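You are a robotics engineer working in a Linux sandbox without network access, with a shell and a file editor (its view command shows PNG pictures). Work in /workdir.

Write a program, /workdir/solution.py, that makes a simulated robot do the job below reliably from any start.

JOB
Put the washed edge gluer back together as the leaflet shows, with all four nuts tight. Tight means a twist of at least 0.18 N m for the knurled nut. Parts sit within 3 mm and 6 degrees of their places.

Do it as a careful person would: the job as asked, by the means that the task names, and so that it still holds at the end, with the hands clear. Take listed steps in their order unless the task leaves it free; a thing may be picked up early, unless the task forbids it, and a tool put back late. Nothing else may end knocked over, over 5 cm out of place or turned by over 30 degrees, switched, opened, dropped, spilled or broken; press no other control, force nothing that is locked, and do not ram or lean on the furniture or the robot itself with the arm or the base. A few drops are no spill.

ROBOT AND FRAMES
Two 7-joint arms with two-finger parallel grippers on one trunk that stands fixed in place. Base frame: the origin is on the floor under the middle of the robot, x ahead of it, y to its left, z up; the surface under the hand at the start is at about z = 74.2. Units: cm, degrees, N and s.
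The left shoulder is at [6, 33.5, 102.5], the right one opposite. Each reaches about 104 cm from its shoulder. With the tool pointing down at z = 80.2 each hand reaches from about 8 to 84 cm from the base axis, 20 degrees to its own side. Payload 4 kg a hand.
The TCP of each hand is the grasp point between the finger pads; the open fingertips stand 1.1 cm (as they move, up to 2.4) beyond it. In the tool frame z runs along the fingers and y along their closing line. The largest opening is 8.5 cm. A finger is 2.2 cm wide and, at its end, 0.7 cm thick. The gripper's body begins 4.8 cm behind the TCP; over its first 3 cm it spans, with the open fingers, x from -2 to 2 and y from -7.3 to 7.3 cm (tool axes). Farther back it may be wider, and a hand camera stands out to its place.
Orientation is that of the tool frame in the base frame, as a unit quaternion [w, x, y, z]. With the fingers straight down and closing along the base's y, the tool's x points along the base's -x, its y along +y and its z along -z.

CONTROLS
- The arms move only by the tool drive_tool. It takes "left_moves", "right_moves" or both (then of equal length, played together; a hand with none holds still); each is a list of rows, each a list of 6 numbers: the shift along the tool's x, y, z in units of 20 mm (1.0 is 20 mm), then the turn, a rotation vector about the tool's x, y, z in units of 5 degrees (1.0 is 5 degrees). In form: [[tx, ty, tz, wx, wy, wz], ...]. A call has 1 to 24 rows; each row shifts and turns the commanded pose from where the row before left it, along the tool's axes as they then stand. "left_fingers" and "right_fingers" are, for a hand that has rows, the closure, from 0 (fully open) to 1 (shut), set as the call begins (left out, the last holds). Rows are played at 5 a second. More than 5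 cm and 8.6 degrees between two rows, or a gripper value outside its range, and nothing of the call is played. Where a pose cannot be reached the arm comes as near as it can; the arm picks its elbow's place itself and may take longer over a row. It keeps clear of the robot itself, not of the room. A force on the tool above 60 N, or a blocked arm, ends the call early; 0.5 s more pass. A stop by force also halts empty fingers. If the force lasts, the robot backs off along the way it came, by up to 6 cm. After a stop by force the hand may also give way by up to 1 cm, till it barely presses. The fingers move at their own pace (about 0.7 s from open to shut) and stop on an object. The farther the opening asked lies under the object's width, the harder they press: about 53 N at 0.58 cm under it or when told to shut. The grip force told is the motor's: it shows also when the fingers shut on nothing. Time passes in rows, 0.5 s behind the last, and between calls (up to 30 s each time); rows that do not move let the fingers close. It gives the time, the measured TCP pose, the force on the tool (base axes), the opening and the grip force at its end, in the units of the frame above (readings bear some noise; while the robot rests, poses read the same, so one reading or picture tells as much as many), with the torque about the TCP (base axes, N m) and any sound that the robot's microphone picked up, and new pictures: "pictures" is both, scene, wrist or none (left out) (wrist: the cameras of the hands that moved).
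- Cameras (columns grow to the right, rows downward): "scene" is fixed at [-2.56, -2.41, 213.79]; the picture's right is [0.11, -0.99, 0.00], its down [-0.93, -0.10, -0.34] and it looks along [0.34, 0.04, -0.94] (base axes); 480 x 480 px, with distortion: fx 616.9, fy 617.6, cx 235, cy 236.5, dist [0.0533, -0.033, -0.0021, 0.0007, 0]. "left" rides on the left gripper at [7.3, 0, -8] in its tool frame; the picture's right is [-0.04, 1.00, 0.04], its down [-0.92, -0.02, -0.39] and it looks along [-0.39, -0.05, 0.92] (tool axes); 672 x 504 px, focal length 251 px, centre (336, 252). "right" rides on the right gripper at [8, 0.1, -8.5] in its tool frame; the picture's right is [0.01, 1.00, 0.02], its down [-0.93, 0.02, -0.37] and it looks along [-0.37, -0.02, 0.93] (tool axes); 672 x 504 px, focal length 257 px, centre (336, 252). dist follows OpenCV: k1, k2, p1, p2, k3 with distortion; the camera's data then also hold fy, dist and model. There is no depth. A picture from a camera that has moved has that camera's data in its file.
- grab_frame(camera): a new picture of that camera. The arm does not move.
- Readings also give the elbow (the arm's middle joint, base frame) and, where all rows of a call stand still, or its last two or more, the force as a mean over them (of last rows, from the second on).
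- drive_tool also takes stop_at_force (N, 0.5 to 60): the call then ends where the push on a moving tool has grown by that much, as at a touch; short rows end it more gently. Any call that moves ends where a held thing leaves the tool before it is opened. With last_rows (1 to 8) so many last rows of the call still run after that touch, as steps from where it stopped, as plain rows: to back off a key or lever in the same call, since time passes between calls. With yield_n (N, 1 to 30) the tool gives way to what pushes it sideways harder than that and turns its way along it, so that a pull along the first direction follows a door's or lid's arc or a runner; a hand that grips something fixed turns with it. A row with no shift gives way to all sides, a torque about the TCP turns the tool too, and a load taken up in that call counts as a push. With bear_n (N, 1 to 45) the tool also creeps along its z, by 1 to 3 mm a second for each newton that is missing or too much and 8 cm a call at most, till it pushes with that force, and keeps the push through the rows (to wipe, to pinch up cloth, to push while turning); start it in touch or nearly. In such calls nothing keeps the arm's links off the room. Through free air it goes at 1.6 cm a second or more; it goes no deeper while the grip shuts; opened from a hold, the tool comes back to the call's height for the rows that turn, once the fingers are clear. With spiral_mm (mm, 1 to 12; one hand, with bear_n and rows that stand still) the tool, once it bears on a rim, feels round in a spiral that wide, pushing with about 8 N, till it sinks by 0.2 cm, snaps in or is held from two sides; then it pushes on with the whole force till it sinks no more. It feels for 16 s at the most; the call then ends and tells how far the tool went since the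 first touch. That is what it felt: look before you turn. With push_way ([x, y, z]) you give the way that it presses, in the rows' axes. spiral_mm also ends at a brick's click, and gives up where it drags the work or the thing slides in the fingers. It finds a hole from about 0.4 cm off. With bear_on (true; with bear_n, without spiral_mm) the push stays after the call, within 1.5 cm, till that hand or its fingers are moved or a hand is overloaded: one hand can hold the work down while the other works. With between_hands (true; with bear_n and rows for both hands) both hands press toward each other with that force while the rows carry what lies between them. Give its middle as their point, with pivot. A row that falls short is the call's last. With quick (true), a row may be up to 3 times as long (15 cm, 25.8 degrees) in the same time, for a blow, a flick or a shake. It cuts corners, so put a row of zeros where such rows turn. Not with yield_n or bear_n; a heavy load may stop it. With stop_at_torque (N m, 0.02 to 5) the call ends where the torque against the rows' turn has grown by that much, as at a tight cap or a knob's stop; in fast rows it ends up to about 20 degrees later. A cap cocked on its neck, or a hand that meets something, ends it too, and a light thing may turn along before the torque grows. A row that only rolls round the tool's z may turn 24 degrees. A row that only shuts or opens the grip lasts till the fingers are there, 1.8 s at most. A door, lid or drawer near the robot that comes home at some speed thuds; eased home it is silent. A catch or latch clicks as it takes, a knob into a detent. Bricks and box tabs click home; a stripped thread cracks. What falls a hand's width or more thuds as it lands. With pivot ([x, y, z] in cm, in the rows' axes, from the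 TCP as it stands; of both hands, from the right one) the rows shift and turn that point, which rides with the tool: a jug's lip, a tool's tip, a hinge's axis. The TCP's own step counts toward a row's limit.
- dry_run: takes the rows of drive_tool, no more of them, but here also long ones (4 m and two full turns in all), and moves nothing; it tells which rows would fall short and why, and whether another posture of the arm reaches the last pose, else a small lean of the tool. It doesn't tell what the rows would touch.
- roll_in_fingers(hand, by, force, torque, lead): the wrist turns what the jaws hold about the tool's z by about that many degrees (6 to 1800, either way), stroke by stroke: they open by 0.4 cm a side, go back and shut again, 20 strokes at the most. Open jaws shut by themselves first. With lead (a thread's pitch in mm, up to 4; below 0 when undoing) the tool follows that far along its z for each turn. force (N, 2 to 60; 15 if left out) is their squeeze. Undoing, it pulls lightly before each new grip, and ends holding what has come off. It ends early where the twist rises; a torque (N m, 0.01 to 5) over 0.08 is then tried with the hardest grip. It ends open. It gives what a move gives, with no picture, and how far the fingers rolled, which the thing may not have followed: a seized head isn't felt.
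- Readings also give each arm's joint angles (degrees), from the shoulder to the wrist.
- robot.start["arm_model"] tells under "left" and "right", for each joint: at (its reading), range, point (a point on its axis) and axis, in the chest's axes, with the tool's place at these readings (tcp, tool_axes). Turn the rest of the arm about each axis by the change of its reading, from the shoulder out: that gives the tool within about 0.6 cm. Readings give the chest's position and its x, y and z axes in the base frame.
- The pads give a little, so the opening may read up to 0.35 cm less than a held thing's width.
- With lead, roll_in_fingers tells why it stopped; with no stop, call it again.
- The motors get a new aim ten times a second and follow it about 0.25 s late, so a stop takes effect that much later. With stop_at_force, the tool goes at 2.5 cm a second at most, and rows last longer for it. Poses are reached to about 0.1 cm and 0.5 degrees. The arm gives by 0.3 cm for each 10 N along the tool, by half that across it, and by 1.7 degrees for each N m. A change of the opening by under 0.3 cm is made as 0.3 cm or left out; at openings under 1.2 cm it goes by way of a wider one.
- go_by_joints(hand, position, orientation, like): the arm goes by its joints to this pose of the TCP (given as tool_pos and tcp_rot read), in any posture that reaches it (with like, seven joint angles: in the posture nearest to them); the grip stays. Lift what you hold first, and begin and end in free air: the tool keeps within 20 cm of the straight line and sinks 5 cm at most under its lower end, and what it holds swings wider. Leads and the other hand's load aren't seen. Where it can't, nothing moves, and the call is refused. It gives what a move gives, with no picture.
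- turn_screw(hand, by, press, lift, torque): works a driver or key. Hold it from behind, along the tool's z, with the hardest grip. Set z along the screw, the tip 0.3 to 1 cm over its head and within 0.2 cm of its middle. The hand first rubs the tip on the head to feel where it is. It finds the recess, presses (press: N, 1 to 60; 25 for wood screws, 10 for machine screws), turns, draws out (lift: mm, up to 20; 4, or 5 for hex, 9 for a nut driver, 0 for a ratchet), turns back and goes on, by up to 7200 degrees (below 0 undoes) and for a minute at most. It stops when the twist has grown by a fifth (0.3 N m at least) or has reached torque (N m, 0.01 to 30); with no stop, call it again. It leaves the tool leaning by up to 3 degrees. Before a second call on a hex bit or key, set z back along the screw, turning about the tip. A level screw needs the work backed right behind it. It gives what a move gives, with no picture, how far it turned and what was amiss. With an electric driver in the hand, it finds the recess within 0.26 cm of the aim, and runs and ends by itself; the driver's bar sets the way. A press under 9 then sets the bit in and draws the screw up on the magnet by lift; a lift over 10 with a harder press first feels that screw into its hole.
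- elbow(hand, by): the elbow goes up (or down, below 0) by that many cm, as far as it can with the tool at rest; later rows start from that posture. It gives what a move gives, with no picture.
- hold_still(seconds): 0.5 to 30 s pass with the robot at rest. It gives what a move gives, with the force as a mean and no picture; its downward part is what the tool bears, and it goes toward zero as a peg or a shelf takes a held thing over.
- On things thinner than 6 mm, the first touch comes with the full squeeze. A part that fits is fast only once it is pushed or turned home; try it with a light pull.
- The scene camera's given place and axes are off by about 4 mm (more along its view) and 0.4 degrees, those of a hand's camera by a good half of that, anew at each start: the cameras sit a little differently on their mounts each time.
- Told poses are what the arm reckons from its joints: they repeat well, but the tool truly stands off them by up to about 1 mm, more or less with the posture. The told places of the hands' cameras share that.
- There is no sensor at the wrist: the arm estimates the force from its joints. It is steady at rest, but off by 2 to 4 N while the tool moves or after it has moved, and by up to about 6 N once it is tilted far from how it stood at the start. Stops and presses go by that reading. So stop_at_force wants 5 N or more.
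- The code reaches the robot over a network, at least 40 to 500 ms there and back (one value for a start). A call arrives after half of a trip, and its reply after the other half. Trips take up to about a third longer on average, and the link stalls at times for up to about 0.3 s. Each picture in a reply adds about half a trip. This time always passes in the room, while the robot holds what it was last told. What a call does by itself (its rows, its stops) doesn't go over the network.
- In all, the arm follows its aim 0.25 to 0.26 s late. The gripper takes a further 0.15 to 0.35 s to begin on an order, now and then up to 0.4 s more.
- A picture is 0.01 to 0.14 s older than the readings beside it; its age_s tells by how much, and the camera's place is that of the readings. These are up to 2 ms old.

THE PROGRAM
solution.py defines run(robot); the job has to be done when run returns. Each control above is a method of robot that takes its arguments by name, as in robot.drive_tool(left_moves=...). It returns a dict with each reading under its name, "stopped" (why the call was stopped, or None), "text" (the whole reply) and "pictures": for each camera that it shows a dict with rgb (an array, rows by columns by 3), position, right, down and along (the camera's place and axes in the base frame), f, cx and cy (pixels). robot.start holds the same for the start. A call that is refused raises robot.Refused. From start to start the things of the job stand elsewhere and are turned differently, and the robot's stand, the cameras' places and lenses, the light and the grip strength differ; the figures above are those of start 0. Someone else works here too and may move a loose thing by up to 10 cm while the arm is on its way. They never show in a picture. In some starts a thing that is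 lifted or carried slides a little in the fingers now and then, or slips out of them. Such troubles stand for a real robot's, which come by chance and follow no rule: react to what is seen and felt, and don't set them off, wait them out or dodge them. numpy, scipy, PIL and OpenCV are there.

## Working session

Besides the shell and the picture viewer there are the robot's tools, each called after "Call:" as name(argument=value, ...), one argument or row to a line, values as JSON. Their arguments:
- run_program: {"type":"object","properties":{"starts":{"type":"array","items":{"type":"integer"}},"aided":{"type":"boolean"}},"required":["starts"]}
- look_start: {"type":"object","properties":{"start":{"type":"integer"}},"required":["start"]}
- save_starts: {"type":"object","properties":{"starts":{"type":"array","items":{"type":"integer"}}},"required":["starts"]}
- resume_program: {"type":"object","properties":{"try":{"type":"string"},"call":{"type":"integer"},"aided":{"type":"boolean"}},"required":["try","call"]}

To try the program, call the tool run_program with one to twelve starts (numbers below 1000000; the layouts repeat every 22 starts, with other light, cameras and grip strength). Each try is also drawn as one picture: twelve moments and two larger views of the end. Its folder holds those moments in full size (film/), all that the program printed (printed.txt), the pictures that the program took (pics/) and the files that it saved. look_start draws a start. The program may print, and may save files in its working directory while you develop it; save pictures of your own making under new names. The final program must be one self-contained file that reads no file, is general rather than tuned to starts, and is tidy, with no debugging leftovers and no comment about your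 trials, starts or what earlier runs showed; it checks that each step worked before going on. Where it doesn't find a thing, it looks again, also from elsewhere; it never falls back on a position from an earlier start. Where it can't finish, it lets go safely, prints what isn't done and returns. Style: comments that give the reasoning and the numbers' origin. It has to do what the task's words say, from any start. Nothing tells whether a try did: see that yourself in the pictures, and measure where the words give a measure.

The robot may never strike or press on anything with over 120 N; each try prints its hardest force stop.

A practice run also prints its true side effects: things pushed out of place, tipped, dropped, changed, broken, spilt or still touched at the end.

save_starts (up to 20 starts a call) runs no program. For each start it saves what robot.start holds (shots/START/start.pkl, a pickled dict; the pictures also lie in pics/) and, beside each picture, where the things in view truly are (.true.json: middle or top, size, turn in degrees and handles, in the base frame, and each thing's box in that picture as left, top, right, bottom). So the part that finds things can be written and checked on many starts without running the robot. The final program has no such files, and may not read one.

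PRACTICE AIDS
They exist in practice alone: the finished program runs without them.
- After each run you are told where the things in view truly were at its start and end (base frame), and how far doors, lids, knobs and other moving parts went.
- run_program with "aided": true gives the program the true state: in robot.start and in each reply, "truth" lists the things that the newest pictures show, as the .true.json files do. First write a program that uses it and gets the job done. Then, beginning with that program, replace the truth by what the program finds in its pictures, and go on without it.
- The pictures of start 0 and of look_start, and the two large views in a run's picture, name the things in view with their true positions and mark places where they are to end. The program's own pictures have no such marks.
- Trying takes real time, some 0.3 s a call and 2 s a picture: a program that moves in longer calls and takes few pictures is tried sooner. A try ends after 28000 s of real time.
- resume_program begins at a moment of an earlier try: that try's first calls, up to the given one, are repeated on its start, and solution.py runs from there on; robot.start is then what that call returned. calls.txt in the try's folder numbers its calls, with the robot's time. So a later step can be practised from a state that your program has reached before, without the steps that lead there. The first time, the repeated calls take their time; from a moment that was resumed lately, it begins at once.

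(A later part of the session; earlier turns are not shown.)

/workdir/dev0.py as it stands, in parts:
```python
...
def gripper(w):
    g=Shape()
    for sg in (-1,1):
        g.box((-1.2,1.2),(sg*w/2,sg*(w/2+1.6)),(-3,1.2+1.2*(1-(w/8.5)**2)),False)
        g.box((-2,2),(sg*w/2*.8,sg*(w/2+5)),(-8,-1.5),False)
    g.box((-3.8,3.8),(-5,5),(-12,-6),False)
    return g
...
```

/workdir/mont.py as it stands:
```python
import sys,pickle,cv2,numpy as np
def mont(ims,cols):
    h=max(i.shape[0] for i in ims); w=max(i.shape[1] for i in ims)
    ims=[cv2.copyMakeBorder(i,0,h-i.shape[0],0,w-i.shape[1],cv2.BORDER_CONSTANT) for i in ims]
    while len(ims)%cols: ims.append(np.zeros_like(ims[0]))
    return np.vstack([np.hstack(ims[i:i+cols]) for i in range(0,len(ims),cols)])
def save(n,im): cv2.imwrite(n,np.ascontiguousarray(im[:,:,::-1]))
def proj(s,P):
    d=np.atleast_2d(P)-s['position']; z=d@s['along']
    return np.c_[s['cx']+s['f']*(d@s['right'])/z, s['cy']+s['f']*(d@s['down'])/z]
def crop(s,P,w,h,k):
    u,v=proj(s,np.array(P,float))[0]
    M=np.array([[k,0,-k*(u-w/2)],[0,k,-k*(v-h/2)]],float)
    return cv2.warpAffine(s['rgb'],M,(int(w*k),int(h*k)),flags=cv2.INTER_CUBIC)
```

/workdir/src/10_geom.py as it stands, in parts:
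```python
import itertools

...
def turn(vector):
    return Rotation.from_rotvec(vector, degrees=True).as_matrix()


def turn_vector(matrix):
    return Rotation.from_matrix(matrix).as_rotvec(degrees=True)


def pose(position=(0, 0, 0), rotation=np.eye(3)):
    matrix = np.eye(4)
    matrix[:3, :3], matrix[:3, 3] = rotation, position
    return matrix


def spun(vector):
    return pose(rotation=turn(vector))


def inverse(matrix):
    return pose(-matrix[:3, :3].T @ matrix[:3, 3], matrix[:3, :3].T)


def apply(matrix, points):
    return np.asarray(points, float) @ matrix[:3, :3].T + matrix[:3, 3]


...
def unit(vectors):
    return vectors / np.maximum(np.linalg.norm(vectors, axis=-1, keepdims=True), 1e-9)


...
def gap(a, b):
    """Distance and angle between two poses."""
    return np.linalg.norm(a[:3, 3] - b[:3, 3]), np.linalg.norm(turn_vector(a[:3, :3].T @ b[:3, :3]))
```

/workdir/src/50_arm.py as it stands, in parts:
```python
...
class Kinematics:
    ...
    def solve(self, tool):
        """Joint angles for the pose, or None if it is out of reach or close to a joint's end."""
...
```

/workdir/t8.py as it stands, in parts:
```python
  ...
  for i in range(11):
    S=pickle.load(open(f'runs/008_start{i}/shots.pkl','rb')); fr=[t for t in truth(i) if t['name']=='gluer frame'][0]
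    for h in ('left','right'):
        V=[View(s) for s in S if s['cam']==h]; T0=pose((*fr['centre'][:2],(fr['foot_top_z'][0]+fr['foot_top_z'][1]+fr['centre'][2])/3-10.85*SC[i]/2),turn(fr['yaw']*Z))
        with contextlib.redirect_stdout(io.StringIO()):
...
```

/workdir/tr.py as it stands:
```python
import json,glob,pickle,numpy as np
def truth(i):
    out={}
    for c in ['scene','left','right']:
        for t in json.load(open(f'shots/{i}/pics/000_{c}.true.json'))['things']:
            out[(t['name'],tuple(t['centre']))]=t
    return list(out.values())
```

```bash
cd /workdir; cat > src/20_shapes.py <<'E'
# ----------------------------------------------------------------------------------------------
# Shapes. The gluer's measures were triangulated from hand-camera pictures and are given for a
# base plate of 17 x 21 cm; all parts share one scale factor, which is measured on the frame.
# ----------------------------------------------------------------------------------------------
class Shape:
    """A thing as boxes and rods, which hide and collide, and as points along its sharp edges."""

    def __init__(self, scale=1.0, step=0.16):
        self.scale, self.step = scale, step
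        self.boxes, self.rods, self.paints = [], [], []
        self.points, self.tangents = np.zeros((0, 3)), np.zeros((0, 3))

    def _add(self, points, tangents):
        self.points = np.vstack([self.points, points * self.scale])
        self.tangents = np.vstack([self.tangents, np.broadcast_to(tangents, points.shape)])

    def _along(self, length, least=1):
        count = max(least, int(length / self.step))
        return (np.arange(count)[:, None] + 0.5) / count

    def line(self, start, end):
        way = np.subtract(end, start, dtype=float)
        self._add(start + way * self._along(np.linalg.norm(way)), unit(way))
        return self

    def ring(self, axis, centre, radius, arc=(0, 360)):
        start, end = np.radians(arc)
        angle = start + (end - start) * self._along((end - start) * radius, 16)
        u, v = np.eye(3)[(axis + 1) % 3], np.eye(3)[(axis + 2) % 3]
        self._add(centre + radius * (np.cos(angle) * u + np.sin(angle) * v), np.cos(angle) * v - np.sin(angle) * u)
        return self

    def box(self, xs, ys, zs, edges=True):
        spans = np.sort([xs, ys, zs]).astype(float)
        self.boxes.append(spans.T * self.scale)
        for axis in range(3 * edges):
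            for a, b in itertools.product(spans[(axis + 1) % 3], spans[(axis + 2) % 3]):
                self.line(*(np.roll([end, a, b], axis) for end in spans[axis]))
        return self

    def rod(self, axis, centre, radius, span, rims=(0, 1)):
        self.rods.append((axis, np.multiply(centre, self.scale), radius * self.scale, np.multiply(span, self.scale)))
        for end in rims:
            self.ring(axis, centre + np.eye(3)[axis] * span[end], radius)
        return self

    def groove(self, xs, z, arc, radius=0.56):
        """A half-round seat for a roller's shaft, across a face at height z."""
        x, y, height = (self.points / self.scale).T
        keep = (x < min(xs) - 0.01) | (x > max(xs) + 0.01) | (np.hypot(y, height - z) > radius)
        self.points, self.tangents = self.points[keep], self.tangents[keep]
        for x, y in zip(xs, (-radius, radius)):
            self.ring(0, (x, 0, z), radius, arc).line((xs[0], y, z), (xs[1], y, z))
        return self

    def paint(self, colour, xs, ys, zs):
        """Marks a block inside the thing whose picture must have this colour."""
        self.paints.append((colour, np.transpose([xs, ys, zs]) * self.scale))
        return self

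    def outline(self, eye):
        """The edge points that can be seen from eye, with their directions."""
        points, tangents = [self.points], [self.tangents]
        for axis, centre, radius, span in self.rods:
            way = np.eye(3)[axis]
            out = (eye - centre) * (1 - way)
            cosine = min(radius / max(np.linalg.norm(out), 1e-6), 1.0)
            along = span[0] + (span[1] - span[0]) * self._along(span[1] - span[0])
            for side in (-1, 1):
                limb = cosine * unit(out) + side * np.sqrt(1 - cosine ** 2) * np.cross(way, unit(out))
                points.append(centre + radius * limb + along * way)
                tangents.append(np.broadcast_to(way, points[-1].shape))
        points, tangents = np.vstack(points), np.vstack(tangents)
        seen = ~self.hides(points, eye, -0.02)
        return points[seen], tangents[seen]

    def hides(self, points, eye, margin):
        """Which points have the shape, grown by margin, between them and eye."""
        ray = eye - points
        ray[np.abs(ray) < 1e-9] = 1e-9
        hidden = np.zeros(len(points), bool)
        for low, high in self.boxes:
            a, b = (low - margin - points) / ray, (high + margin - points) / ray
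            hidden |= np.minimum(a, b).max(1).clip(0) < np.maximum(a, b).min(1).clip(None, 1)
        for axis, centre, radius, span in self.rods:
            start, way = np.delete(points - centre, axis, 1), np.delete(ray, axis, 1)
            square, half = (way ** 2).sum(1), (start * way).sum(1)
            root = np.sqrt((half ** 2 - square * ((start ** 2).sum(1) - (radius + margin) ** 2)).clip(0))
            ends = (span + [-margin, margin] - points[:, [axis]]) / ray[:, [axis]]
            hidden |= (np.maximum((-half - root) / square, ends.min(1)).clip(0)
                       < np.minimum((root - half) / square, ends.max(1)).clip(None, 1))
        return hidden

    def distance(self, points):
        """About how far each point lies outside the shape; below 0 inside."""
        found = [np.maximum(low - points, points - high).max(1) for low, high in self.boxes]
        for axis, centre, radius, span in self.rods:
            across = np.linalg.norm(np.delete(points - centre, axis, 1), axis=1) - radius
            found.append(np.max([across, span[0] - points[:, axis], points[:, axis] - span[1]], axis=0))
        return np.min(found, axis=0)


def both(half):
    return -half, half


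def lattice(low, high, step):
    axes = [np.linspace(a, b, int(np.ceil((b - a) / step)) + 1) for a, b in zip(low, high)]
    return np.stack(np.meshgrid(*axes, indexing="ij"), -1).reshape(-1, len(axes))


def finger_tip(width):
    """How far the fingertips stand beyond the TCP: they swing on 5.75 cm links, from 1.1 cm when open."""
    return np.sqrt(5.75 ** 2 - (width / 2 - 0.55) ** 2) - 3.3


@functools.lru_cache(None)
def gripper_shape(width, with_camera=False):
    shape, half, tip = Shape(step=0.35), width / 2, finger_tip(width)
    for side in (-1, 1):
        # Pad, finger, knuckle and links as (half breadth, inner y, outer y, z from, z to).
        for x, inner, outer, low, high in ((1.1, half, half + 0.72, tip - 3.75, tip),
                                           (0.8, half, half + 1.35, tip - 4.2, tip - 0.55),
                                           (1.4, half, half + 3.1, tip - 6.0, tip - 4.1),
                                           (2.0, 0.5, half + 3.7, -7.0, tip - 6.0)):
            shape.box(both(x), (side * inner, side * outer), (low, high))
    shape.box(both(2.0), both(max(6.4, half + 3)), (-9.5, -6.0))
    if with_camera:
        shape.box((-5.3, 4.6), both(4.6), (-20, -8.2)).box((4.6, 10.2), both(2.0), (-20, -6.8))
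    return shape


def pads_shape(width):
    """The edges of the open finger pads that the hand's own camera sees."""
    shape = Shape(step=0.1)
    for side in (-1, 1):
        inner, outer = side * (width / 2 + 0.01), side * (width / 2 + 0.74)
        shape.line((1.02, outer, -2.4), (1.02, outer, 0.7)).line((-1.08, inner, -2), (-1.08, inner, 0.7))
        shape.line((-0.7, inner, 1.1), (0.7, inner, 1.1))
        shape.line((1.02, inner + side * 0.2, -2.57), (1.02, outer - side * 0.1, -2.57))
    return shape


# The frame's axes: x along the rollers toward the handwheel, y from the feed table to the
# delivery table, z up from the bench.
PLATE_TOP, CHEEK_TOP, PEDESTAL_TOP, POCKET_FLOOR, STUD_TOP = 1.33, 5.05, 6.31, 4.54, 10.86
STUD_X, STUD_Y, PIN_X, PIN_YS, WIPER_Y = 6.3, 2.6, -1.9, (6.31, 8.81), 3.35
FEED_PIN_TOP, DELIVERY_PIN_TOP = 8.38, 7.11


def frame_shape(scale):
    shape = Shape(scale, 0.25).box(both(8.5), both(10.5), (0, PLATE_TOP))
    for side, pin_top in ((-1, FEED_PIN_TOP), (1, DELIVERY_PIN_TOP)):
        cheek, pocket = (side * 5.52, side * 7.08), (side * 4.23, side * 5.0)
        shape.box(cheek, both(3.48), (PLATE_TOP, CHEEK_TOP)).groove(cheek, CHEEK_TOP, (180, 360))
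        for end in (-1, 1):
            stud = np.array([side * STUD_X, end * STUD_Y, 0])
            shape.rod(2, stud, 0.28, (CHEEK_TOP, STUD_TOP - 0.15), rims=[0])
            shape.ring(2, stud + STUD_TOP * Z, 0.2).ring(2, stud + 9.82 * Z, 0.29)
            shape.box((side * 2.31, side * 3.3), (end * 2.97, end * 3.5), (PLATE_TOP, 1.9))
        shape.box((side * 3.87, side * 4.42), both(1.2), (PLATE_TOP, 1.9))
        # The wiper's pocket: a post, the two prongs of its fork and an end stop.
        shape.box(pocket, (2.3, 4.4), (PLATE_TOP, POCKET_FLOOR), edges=False)
        shape.box(pocket, (2.3, 2.57), (PLATE_TOP, 5.46)).box(pocket, (4.13, 4.4), (PLATE_TOP, 5.46))
        shape.box((side * 5.11, side * 5.43), (3.65, 4.4), (PLATE_TOP, 5.46))
        shape.box((side * 1.94, -side * 2.44), (side * 5.57, side * 9.57), (PLATE_TOP, PEDESTAL_TOP))
        for y in PIN_YS:
            pin = np.array([PIN_X, side * y, 0])
            shape.rod(2, pin, 0.22, (PEDESTAL_TOP, pin_top - 0.1), rims=[0]).ring(2, pin + pin_top * Z, 0.12)
    return shape


def drilled_bar(scale, size, holes, radius, colour):
    half = np.divide(size, 2)
    shape = Shape(scale).box(*map(both, half)).paint(colour, *map(both, half))
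    for (x, y), z in itertools.product(holes, both(half[2])):
        shape.ring(2, (x, y, z), radius)
    return shape


def pan_shape(scale):
    shape = Shape(scale).box(both(3.6), both(2.7), (-1.5, -1.3), edges=False)
    for side in (-1, 1):
        shape.box((side * 3.55, side * 3.8), both(2.7), both(1.5), edges=False)
        shape.box(both(3.6), (side * 2.65, side * 2.9), both(1.5), edges=False)
        # Only the straight stretches of rim and foot: the corners are round.
        for x, y, z in ((3.8, 2.9, 1.5), (3.55, 2.65, 1.5), (3.8, 2.9, -1.5)):
            shape.line((side * x, -2.4, z), (side * x, 2.4, z)).line((-3.3, side * y, z), (3.3, side * y, z))
    return shape.paint("grey", both(3.75), both(2.85), both(1.5))


def roller_shape(scale, radius, colour, shaft_end):
    centre = np.zeros(3)
    shape = Shape(scale).rod(0, centre, radius, both(2.8)).rod(0, centre, 0.42, (-7.5, shaft_end))
    for side in (-1, 1):
        shape.rod(0, centre, 0.7, np.sort([side * 5.0, side * 5.3]), rims=[])
    return shape.paint(colour, both(2.8), both(0.95 * radius), both(0.3 * radius))


E
cat > src/30_kinds.py <<'E'
# ----------------------------------------------------------------------------------------------
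# The parts, in the leaflet's order
# ----------------------------------------------------------------------------------------------
@dataclasses.dataclass(eq=False)
class Kind:
    """One sort of part. Its origin is its body's middle; seated, its axes are the frame's."""

    name: str
    shape: Shape
    size: np.ndarray  # of the body that the fingers take
    seats: np.ndarray  # where the origin belongs, one row for each part of this sort
    grips: list  # (axis that the fingers close along, point for the fingertips) that fit at the seat
    entry: float  # how far above its seat the part first meets the gluer
    same: list  # the turns that leave it as it was
    round_axis: int = None  # any turn about this axis leaves it as it was, too


@dataclasses.dataclass(eq=False)
class Part:
    kind: Kind
    pose: np.ndarray = None  # in the base frame, while it lies loose and its place is known
    seat: np.ndarray = None  # in the frame's axes, once it is fitted


def make_kinds(scale):
    def kind(name, shape, size, seats, grips, entry, same=(), round_axis=None):
        return Kind(name, shape, np.multiply(size, scale), np.multiply(seats, scale),
                    [(axis, np.multiply(point, scale)) for axis, point in grips], entry * scale,
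                    [np.eye(4)] + [spun(180 * axis) for axis in same], round_axis)

    block, cap, nut, guide = (1.6, 7, 3.67), (1.6, 7, 1.4), (2.6, 2.6, 1.2), (1.4, 4.8, 1.8)
    feed, delivery, wiper = (5.6, 7.6, 0.8), (5.6, 8.4, 0.8), (10, 0.94, 1.6)
    block_top = CHEEK_TOP + block[2]
    cap_top = block_top + cap[2]
    stud_holes, pins = [(0, y) for y in both(STUD_Y)], np.mean(PIN_YS)
    centre, above, below = np.zeros(3), (180, 360), (0, 180)

    glue_roller = roller_shape(scale, 2.2, "grey", 8.0).rod(0, centre, 2.56, (8.0, 8.9))
    glue_roller.paint("dark", (8.0, 8.9), both(2.3), both(1.0))
    wiper_shape = drilled_bar(scale, wiper, [], 0, "blue").box(both(3.0), (-1.06, -0.47), (-0.8, -0.5))
    block_shape = drilled_bar(scale, block, stud_holes, 0.38, "bronze")
    block_shape.groove(both(0.8), block[2] / 2, above).groove(both(0.8), -block[2] / 2, below)
    cap_shape = drilled_bar(scale, cap, stud_holes, 0.38, "dark").groove(both(0.8), -cap[2] / 2, below)
    nut_shape = Shape(scale, 0.1).rod(2, centre, 1.25, both(0.6)).ring(2, 0.6 * Z, 0.36).ring(2, -0.6 * Z, 0.36)
    nut_shape.paint("brass", both(1.1), both(1.1), both(0.6))

    return [
        kind("glue pan", pan_shape(scale), (7.6, 5.8, 3), [(0, 0, PLATE_TOP + 1.5)],
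             [(1, (0, 0, 0.2))], 4.2, [Z]),
        # The fingertips end 0.65 cm under the drum's axis, just short of the pan's rim.
        kind("glue roller", glue_roller, (5.6, 4.4, 4.4), [(0, 0, CHEEK_TOP)],
             [(1, (0.7, 0, -0.6))], 2.0, round_axis=0),
        # Its lip lies against the drum, which leaves room for a finger only at the very top.
        kind("glue wiper", wiper_shape, wiper, [(0, WIPER_Y, POCKET_FLOOR + 0.8)],
             [(1, (0, 0, 0.2))], 2.0),
        # The fingertips stay above the handwheel, which reaches to 1.1 cm under the block's top.
        kind("bearing block", block_shape, block, [(x, 0, CHEEK_TOP + block[2] / 2) for x in both(STUD_X)],
             [(0, (0, 0, 0.9))], STUD_TOP - CHEEK_TOP, [X, Y, Z]),
        kind("pressure roller", roller_shape(scale, 1.38, "red", 7.5), (5.6, 2.8, 2.8), [(0, 0, block_top)],
             [(1, (0, 0, -0.85))], 0.9, [Z], round_axis=0),
        # Taken off-centre, so that the fingers pass beside the shaft that the cap covers.
        kind("bearing cap", cap_shape, cap, [(x, 0, block_top + cap[2] / 2) for x in both(STUD_X)],
             [(0, (0, y, -0.4)) for y in both(2.1)], STUD_TOP - block_top, [Z]),
        kind("knurled nut", nut_shape, nut, [(x, y, cap_top + 0.6) for x in both(STUD_X) for y in both(STUD_Y)],
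             [(axis, (0, 0, -0.35)) for axis in (0, 1)], STUD_TOP - cap_top, [X], round_axis=2),
        # The tables are taken outward of their middles, away from the nuts.
        kind("delivery table", drilled_bar(scale, delivery, [(PIN_X, y - 6.61) for y in PIN_YS], 0.31, "yellow"),
             delivery, [(0, 6.61, PEDESTAL_TOP + 0.4)], [(0, (0, 0.5, -0.22))], 1.0),
        kind("feed table", drilled_bar(scale, feed, [(PIN_X, 6.2 - y) for y in PIN_YS], 0.31, "grey"),
             feed, [(0, -6.2, PEDESTAL_TOP + 0.4)], [(0, (0, -0.8, -0.22))], FEED_PIN_TOP - PEDESTAL_TOP),
        kind("side guide", drilled_bar(scale, guide, [(0, y - pins) for y in PIN_YS], 0.3, "orange"),
             guide, [(PIN_X, -pins, PEDESTAL_TOP + 1.7)], [(0, (0, 0, -0.5))], FEED_PIN_TOP - PEDESTAL_TOP - 0.8,
             [X, Y, Z]),
    ]


E
cat > src/40_vision.py <<'E'
# ----------------------------------------------------------------------------------------------
# Seeing: colours tell about where a part is, its edges tell exactly where
# ----------------------------------------------------------------------------------------------
# Colours are told relative to the bench's green, which takes out the light's and the camera's
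# cast: red and blue are log ratios against green, light is the log of the brightness.
COLOURS = {
    "bench": lambda red, blue, light: (np.abs(red) < 0.05) & (np.abs(blue) < 0.07) & (light > -0.8),
    "green": lambda red, blue, light: (red < -0.06) & (blue < 0.12),
    "grey": lambda red, blue, light: (red > 0.055) & (red < 0.26) & (blue > -0.14) & (light > -0.6),
    "dark": lambda red, blue, light: (red > 0.0) & (red < 0.26) & (blue > -0.05) & (light < -0.2)
    & ((red > 0.055) | (light < -0.7)),
    "blue": lambda red, blue, light: (blue > 0.24) & (red < 0.08),
    "red": lambda red, blue, light: (red > 0.45) & (blue > -0.35 * red),
    "orange": lambda red, blue, light: (red > 0.38) & (blue < 0.05),
    "bronze": lambda red, blue, light: (red > 0.16) & (red < 0.85) & (blue < -0.14),
    "yellow": lambda red, blue, light: (red > 0.06) & (red < 0.6) & (blue < -0.2 - 0.5 * red),
    # Brass glares white where it mirrors a lamp.
    "brass": lambda red, blue, light: (red > 0.06) & (red < 0.6) & ((blue < -0.14) | (light > 0.4)),
}


class Camera:
    """A hand camera: its told place on the tool, the measured correction to that, and the bench's colour."""

    def __init__(self, picture, tool):
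        self.mount = inverse(tool) @ told_pose(picture)
        self.correction = np.eye(4)
        self.bench = None


def told_pose(picture):
    return pose(picture["position"], turn(turn_vector(np.c_[picture["right"], picture["down"], picture["along"]])))


class View:
    """One picture of a hand camera."""

    def __init__(self, picture, camera, width):
        self.camera, self.told, self.width = camera, told_pose(picture), width
        self.tool = self.told @ inverse(camera.mount)
        self.focal, self.centre = picture["f"], np.array([picture["cx"], picture["cy"]]) - 0.5
        self.rgb = np.asarray(picture["rgb"])
        self.size = np.array(self.rgb.shape[1::-1])
        # Brightness and two colour differences; the second parts steel from the bench.
        mix = np.array([[0.3, 0.6, 0.1], [1.5, -1.5, 0], [0, -0.7, 0.7]], np.float32)
        self.channels = cv2.GaussianBlur(self.rgb.astype(np.float32), (0, 0), 0.6) @ mix.T
        self.grain = 1 + np.median(np.linalg.norm(np.diff(self.channels[:260:4], axis=1), axis=2))
        self.masks = {}

    @property
    def pose(self):
        return self.told @ self.camera.correction

    @property
    def eye(self):
        return self.pose[:3, 3]

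    @functools.cached_property
    def tones(self):
        logs = np.log(cv2.GaussianBlur(self.rgb.astype(np.float32), (0, 0), 0.9) + 4)
        return np.dstack([logs[..., 0] - logs[..., 1], logs[..., 2] - logs[..., 1], logs.mean(2)])

    @functools.cached_property
    def past_hand(self):
        """Mask of the pixels that the gripper does not cover."""
        pixels = lattice((0, 0), self.size, 4)
        far = apply(self.camera.mount @ self.camera.correction,
                    30 * np.c_[(pixels - self.centre) / self.focal, np.ones(len(pixels))])
        hidden = gripper_shape(round(self.width, 1)).hides(far, apply(inverse(self.tool), self.eye), 0.12)
        clear = ~hidden.reshape(self.size // 4 + 1).T
        return cv2.resize(clear.astype(np.float32), tuple(self.size)) > 0.9

    def mask(self, colour):
        if colour not in self.masks:
            self.masks[colour] = COLOURS[colour](*np.moveaxis(self.tones - self.camera.bench, 2, 0))
        return self.masks[colour]

    def project(self, points):
        local = apply(inverse(self.pose), points)
        return self.centre + self.focal * local[..., :2] / np.maximum(local[..., 2:], 0.1)

    def pixels(self, points):
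        """Index of each point's pixel, and whether the point is in the picture, past the gripper."""
        exact = self.project(points)
        column, row = np.rint(np.clip(exact, 0, self.size - 1)).astype(int).T
        return (row, column), ((exact > 2) & (exact < self.size - 3)).all(1) & self.past_hand[row, column]

    def shows(self, points, others=()):
        """Which points are in the picture and behind none of the others, which are (shape, pose)."""
        shown = self.pixels(points)[1]
        for shape, where in others:
            back = inverse(where)
            shown[shown] = ~shape.hides(apply(back, points[shown]), apply(back, self.eye), 0.04)
        return shown

    def nearest_edges(self, pixels, normals, reach):
        """Along each normal, the offset of the best edge within reach (pixels), and its weight from 0 to 1."""
        offsets = np.arange(-reach - 1, reach + 1.01, 0.5)
        lines = pixels[:, None] + offsets[:, None] * normals[:, None]
        aside = (normals @ [[0, 1], [-1, 0]])[:, None]
        profile = sum(cv2.remap(self.channels, (lines + k * aside).astype(np.float32), None, cv2.INTER_CUBIC,
                                borderMode=cv2.BORDER_REPLICATE) for k in (-1, 0, 1)) / 3
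        slope = np.linalg.norm(profile[:, 2:] - profile[:, :-2], axis=2)
        middle, offsets = slope[:, 1:-1], offsets[2:-2]
        strength = (middle - 1.5 * self.grain).clip(0) * (middle >= slope[:, :-2]) * (middle > slope[:, 2:])
        best = (np.sqrt(strength) * np.exp(-(offsets / reach) ** 2)).argmax(1)
        rows = np.arange(len(best))
        a, b, c = (slope[rows, best + k] for k in range(3))
        peak = offsets[best] + (0.25 * (a - c) / np.minimum(a - 2 * b + c, -1e-6)).clip(-0.5, 0.5)
        return peak, strength[rows, best] / (strength[rows, best] + 2 * self.grain)

    def edges(self, shape, where, reach, others=()):
        """Matches the shape's outline to the picture.

        Gives the edge points, how each one's picture moves for a shift of the point (pixels
        per cm), how far off the edge was found (pixels), and the weight of that find.
        """
        points, tangents = shape.outline(apply(inverse(where), self.eye))
        points, tangents = apply(where, points), tangents @ where[:3, :3].T
        shown = self.shows(points, others)
        points, tangents = points[shown], tangents[shown]
        if not len(points):
            return points, points, np.zeros(0), np.zeros(0)
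        return (points, *self.match(points, tangents, reach))

    def match(self, points, tangents, reach):
        pixels, local = self.project(points), apply(inverse(self.pose), points)
        normals = unit(self.project(points + 0.01 * tangents) - pixels) @ [[0, 1], [-1, 0]]
        rates = np.c_[normals, -(normals * local[:, :2]).sum(1) / local[:, 2]] * self.focal / local[:, 2:]
        offsets, weights = self.nearest_edges(pixels, normals, reach)
        # An edge that runs toward the camera crowds its points into a few pixels.
        spread = np.linalg.norm(np.cross(tangents, unit(points - self.eye)), axis=1)
        return rates @ self.pose[:3, :3].T, offsets, weights * spread


def robust_step(jacobian, offsets, weights, reach, spread, so_far):
    """One least-squares step that ignores stray edges; spread is how far each unknown may be off."""
    step, prior = np.zeros(len(spread)), 1 / np.maximum(spread, 1e-5) ** 2
    for _ in range(5):
        weight = weights / (1 + ((offsets - jacobian @ step) / (0.4 * reach)) ** 2) ** 2
        step = np.linalg.solve(jacobian.T @ (jacobian * weight[:, None]) + np.diag(prior),
                               jacobian.T @ (weight * offsets) - prior * so_far)
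    return step


def motion_jacobian(points, rates, axes):
    """Pixels for each cm and degree that the points move along and about the given axes."""
    rates = rates @ axes[:3, :3]
    return np.c_[rates, np.radians(np.cross(apply(inverse(axes), points), rates))]


def moved(axes, motion):
    return axes @ pose(motion[:3], turn(motion[3:6])) @ inverse(axes)


def fit(shape, start, views, spread, reaches=(6, 4, 3, 2, 2), others=(), axes=None):
    """The pose near start at which the shape's edges lie on the pictures' edges.

    spread gives the freedom along and about the axes, by default the base's through the shape's origin.
    """
    axes = pose(start[:3, 3]) if axes is None else axes
    motion = np.zeros(6)
    for reach in reaches:
        found = [view.edges(shape, moved(axes, motion) @ start, reach, others) for view in views]
        points, rates, offsets, weights = map(np.concatenate, zip(*found))
        motion += robust_step(motion_jacobian(points, rates, axes), offsets, weights, reach, spread, motion)
    return moved(axes, motion) @ start


def edge_support(shape, where, views, others=()):
    """The share of the shape's outline that has an edge of the pictures on it."""
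    _, _, offsets, weights = map(np.concatenate, zip(*(view.edges(shape, where, 2, others) for view in views)))
    return ((weights > 0.15) & (np.abs(offsets) < 1.2)).sum() / (len(offsets) + 5)


def likeness(shape, where, views, others=()):
    """From 0 to 1: edges on the outline, the right colours within it and other colours around it."""
    inside, outside = [], []
    for view, (colour, (low, high)) in itertools.product(views, shape.paints):
        points = apply(where, lattice(low + 0.2, high - 0.2, 0.6))
        inside.append(view.mask(colour)[view.pixels(points)[0]][view.shows(points, others)])
        points = apply(where, lattice(low - 0.7, high + 0.7, 0.7))
        behind, back = points + 6 * unit(points - view.eye), inverse(where)
        clear = view.shows(behind, others) & ~shape.hides(apply(back, behind), apply(back, view.eye), 0.3)
        outside.append(view.mask(colour)[view.pixels(points)[0]][clear])
    inside, outside = np.concatenate(inside), np.concatenate(outside)
    contrast = inside.sum() / (len(inside) + 1) - outside.sum() / (len(outside) + 1)
    return np.sqrt(max(contrast, 0) * edge_support(shape, where, views, others))


def calibrate(camera, views, frame, scale):
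    """Measures the camera's true mounting, with the frame and the finger pads as targets.

    Gives the frame's pose and scale as this hand sees them.
    """
    spread = np.r_[2, 2, 2, 0.05, 0.05, 5, [0.5] * 3, [0.3] * 3, 0.05]
    for reach in (8, 6, 6, 4, 4, 3, 3, 2, 2, 2):
        shape, rows = frame_shape(scale), []
        for view in views:
            points, rates, offsets, weights = view.edges(shape, frame, reach)
            growth = (rates * (points - frame[:3, 3])).sum(1) / scale
            rows.append((np.c_[motion_jacobian(points, rates, pose(frame[:3, 3])),
                               -motion_jacobian(points, rates, view.pose), growth], offsets, weights))
            pads = pads_shape(view.width)
            points = apply(view.tool, pads.points)
            # The pads are three times nearer than the bench, so an error moves them farther.
            rates, offsets, weights = view.match(points, pads.tangents @ view.tool[:3, :3].T, 2 * reach - 2)
            rows.append((np.c_[np.zeros((len(points), 6)), -motion_jacobian(points, rates, view.pose),
                               np.zeros(len(points))], offsets, 0.3 * weights))
        step = robust_step(*map(np.concatenate, zip(*rows)), reach, spread, 0)
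        frame = moved(pose(frame[:3, 3]), step) @ frame
        camera.correction = camera.correction @ pose(step[6:9], turn(step[9:12]))
        scale += step[12]
    return frame, scale


class Plan:
    """Several pictures laid over one another on level planes, as a map of an area of the bench."""

    CELL = 0.2

    def __init__(self, views, low, high):
        self.views, self.low = views, np.asarray(low, float)
        self.cells = np.rint(np.subtract(high, low) / self.CELL).astype(int) + 1
        self.ground = self.low + self.CELL * np.indices(self.cells).reshape(2, -1).T

    def layer(self, colour, height):
        """For each cell the share of the pictures that show this colour at this height; near ones count more."""
        points = np.c_[self.ground, np.full(len(self.ground), height)]
        votes, total = 0, 1e-12
        for view in self.views:
            index, shown = view.pixels(points)
            weight = shown / ((points - view.eye) ** 2).sum(1) ** 2
            votes, total = votes + weight * view.mask(colour)[index], total + weight
        return (votes / total).reshape(self.cells).astype(np.float32)

    def matches(self, shape, rest, height, count):
        """The poses at which the shape's painted blocks, lying as rest and turned level, fit the map best."""
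        blocks = []
        for colour, corners in shape.paints:
            low, high = np.sort(apply(rest, corners), axis=0)
            blocks.append((self.layer(colour, height + (low[2] + high[2]) / 2) ** 2, low[:2], high[:2]))
        half = int(max(np.hypot(*np.maximum(-low, high)) + 1.2 for _, low, high in blocks) / self.CELL)
        around = self.CELL * (np.moveaxis(np.indices((2 * half + 1,) * 2), 0, 2) - half)
        best, best_yaw = np.full(self.cells, -1.0), np.zeros(self.cells)
        for yaw in range(0, 180 * len(blocks), 6):
            local, score = around @ turn(yaw * Z)[:2, :2], 0
            for layer, low, high in blocks:
                out = np.maximum(low - local, local - high).max(2)
                inside, rim = out < 0, (out > 0.3) & (out < 0.9)
                score += cv2.filter2D(layer, -1, inside / inside.sum() - rim / rim.sum()) / len(blocks)
            best_yaw[score > best] = yaw
            best = np.maximum(best, score)
        peaks = np.argwhere((best == ndimage.maximum_filter(best, 13)) & (best > 0.2))
        peaks = sorted(map(tuple, peaks), key=lambda cell: -best[cell])[:count]
        return [pose([*(self.low + self.CELL * np.array(cell)), height], turn(best_yaw[cell] * Z)) @ rest
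                for cell in peaks]


def nearest_views(views, point, count):
    """The pictures that show the surroundings of the point from nearest by."""
    near = point + 2.5 * np.array([X, -X, Y, -Y])
    return sorted(views, key=lambda view: np.linalg.norm(view.eye - point) + 100 * (~view.shows(near)).mean())[:count]


def bench_colour(views, height):
    """The commonest hue of the work area, with its brightness."""
    points = lattice((35, -40, height), (70, 30, height), 0.5)
    tones = np.vstack([view.tones[index][shown] for view in views for index, shown in [view.pixels(points)]])
    colour = np.median(tones, axis=0)
    for limit in (0.1, 0.05, 0.05):
        colour = np.median(tones[np.linalg.norm((tones - colour)[:, :2], axis=1) < limit], axis=0)
    return colour


E
sed -i 's/^import itertools$/import dataclasses\nimport functools\nimport itertools/' src/10_geom.py
cat > lib.py <<'E'
import glob,pickle,time,sys
from mont import mont,save
for _f in sorted(glob.glob('/workdir/src/[1-8]*.py')): exec(compile(open(_f).read(),_f,'exec'))
from tr import truth
np.set_printoptions(suppress=True,linewidth=200)
SC=np.array([1.017,1.013,1.022,0.992,1.024,0.989,1.026,1.017,0.979,1.009,1.001,1.043,1.052,0.981,0.976,0.985,0.994,1.031,1.014,1.006,0.985,1.006])*.947
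def overlay(sh,T,v,size=(500,400),margin=12,others=()):
    P,_=sh.outline(apply(inverse(T),v.eye)); W=apply(T,P); uv=v.project(W); ok=v.shows(W,others)
    lo=np.maximum(uv.min(0)-margin,0);hi=np.minimum(uv.max(0)+margin,v.size)
    k=min(size[0]/(hi-lo)[0],size[1]/(hi-lo)[1])
    im=cv2.warpAffine(v.rgb,np.array([[k,0,-k*lo[0]],[0,k,-k*lo[1]]]),size,flags=cv2.INTER_CUBIC)
    for p in (uv[ok]-lo)*k: cv2.circle(im,(int(p[0]*16),int(p[1]*16)),12,(255,0,255),-1,cv2.LINE_AA,4)
    return im
def load8(i):
    S=pickle.load(open(f'runs/008_start{i}/shots.pkl','rb')); st=pickle.load(open(f'shots/{i}/start.pkl','rb'))
    C={h:Camera(st['pictures'][h],pose(st[h+'_tool_pos'],Rotation.from_quat(np.roll(st[h+'_tcp_rot'],-1)).as_matrix())) for h in ('left','right')}
    V={h:[View(s,C[h],s['width']) for s in S if s['cam']==h] for h in C}
    for h in C: C[h].bench=bench_colour(V[h][:6],74)
    return C,V
E
cat > t9.py <<'E'
from lib import *
out={}
for i in range(11):
    C,V=load8(i); fr=[t for t in truth(i) if t['name']=='gluer frame'][0]; t0=time.time()
    T0=pose((*fr['centre'][:2],(fr['foot_top_z'][0]+fr['foot_top_z'][1]+fr['centre'][2])/3-10.85*SC[i]/2),turn(fr['yaw']*Z))
    sv=V['left'][:6]+V['right'][:6]; sh=frame_shape(.96).paint('green',both(8.5),both(10.5),(1,1.4))
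    m=Plan(sv,(22,-35),(85,35)).matches(sh,np.eye(4),74,1)[0]
    nv=nearest_views(sv,m[:3,3],5)
    c=[fit(sh,m@spun(a*Z),nv,[2,2,2,0,0,5],(8,6,4,3,2)) for a in (0,180)]; sup=[edge_support(sh,x,nv) for x in c]; T=c[int(np.argmax(sup))]
    print(i,(m-T0)[:3,3].round(1),np.round(sup,2),np.round(gap(T,T0),2),end=' ')
    for h in C:
        F,s=calibrate(C[h],V[h],T,.96); out[i,h]=(F,s,C[h].correction); sh=frame_shape(s)
        print('|',(F-T0)[:3,3].round(2),round(s/SC[i],4),C[h].correction[:3,3].round(2),[round(float(edge_support(sh,F@spun(a*Z),V[h][6:])),2) for a in (0,180)],end=' ')
    print(round(time.time()-t0))
pickle.dump(out,open('cal.pkl','wb'))
E
python3 t9.py
```

```text
0 [-0.1  0.1 -0.2] [0.63 0.74] [0.3 0.4] | [-0.11 -0.03  0.06] 0.9977 [ 0.04  0.09 -0.31] [0.67, 0.54] | [-0.04 -0.03  0.04] 0.9992 [ 0.29 -0.2  -0.12] [0.83, 0.67] 4
1 [0.  0.2 0.2] [0.72 0.86] [0.38 0.44] | [-0.08 -0.01  0.06] 0.9975 [ 0.04 -0.01  0.16] [0.84, 0.69] | [-0.03 -0.    0.04] 0.9965 [ 0.25 -0.3   0.36] [0.77, 0.61] 4
2 [-0.3  0.1 -0.3] [0.63 0.75] [0.43 0.14] | [-0.06  0.01  0.06] 0.9974 [-0.09 -0.09  0.01] [0.77, 0.61] | [-0.03  0.03  0.09] 0.997 [ 0.21 -0.16  0.01] [0.75, 0.6] 4
3 [ 0.  -0.1 -0.5] [0.43 0.51] [0.35 0.07] | [-0.03  0.01  0.08] 0.9976 [-0.09 -0.05  0.26] [0.78, 0.62] | [-0.07  0.01  0.  ] 0.9992 [ 0.11 -0.02  0.01] [0.79, 0.63] 4
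4 [-0.3  0.3  0.1] [0.7  0.82] [0.37 0.04] | [-0.15 -0.02 -0.03] 0.997 [ 0.23  0.08 -0.3 ] [0.76, 0.62] | [0.   0.02 0.08] 0.9963 [ 0.12 -0.38 -0.23] [0.76, 0.61] 4
5 [ 0.1  0.  -0.2] [0.46 0.55] [0.28 0.05] | [-0.02 -0.01  0.04] 0.9975 [ 0.19 -0.04  0.27] [0.8, 0.65] | [ 0.   -0.04  0.05] 0.9965 [0.29 0.1  0.09] [0.69, 0.56] 4
6 [-0.3 -0.1  0. ] [0.6  0.73] [0.37 0.04] | [-0.06 -0.01  0.04] 0.9979 [ 0.07 -0.07  0.02] [0.79, 0.62] | [-0.07 -0.02  0.07] 0.9966 [-0.08 -0.13 -0.28] [0.8, 0.64] 4
7 [ 0.  -0.2  0.9] [0.84 0.69] [0.3  0.54] | [ 0.01 -0.03  0.09] 0.9988 [ 0.03 -0.03 -0.14] [0.85, 0.68] | [ 0.05 -0.02 -0.  ] 0.9995 [ 0.13 -0.16  0.2 ] [0.75, 0.6] 4
8 [-0.6 -0.1  0.2] [0.44 0.5 ] [0.76 0.39] | [-0.03 -0.    0.09] 0.9961 [ 0.13 -0.32 -0.62] [0.82, 0.66] | [-0.03 -0.    0.09] 0.9953 [ 0.01  0.09 -0.68] [0.85, 0.67] 4
9 [0.1 0.  0.8] [0.76 0.62] [0.38 0.04] | [ 0.09 -0.06  0.04] 0.9981 [0.14 0.15 0.04] [0.76, 0.6] | [0.02 0.01 0.13] 0.9962 [ 0.06 -0.09  0.38] [0.83, 0.66] 4
10 [0.3 0.2 0.1] [0.48 0.57] [0.52 0.59] | [ 0.04 -0.04  0.06] 0.9992 [ 0.14 -0.15  0.03] [0.78, 0.63] | [0.03 0.04 0.13] 0.9976 [0.22 0.2  0.2 ] [0.77, 0.61] 4
```

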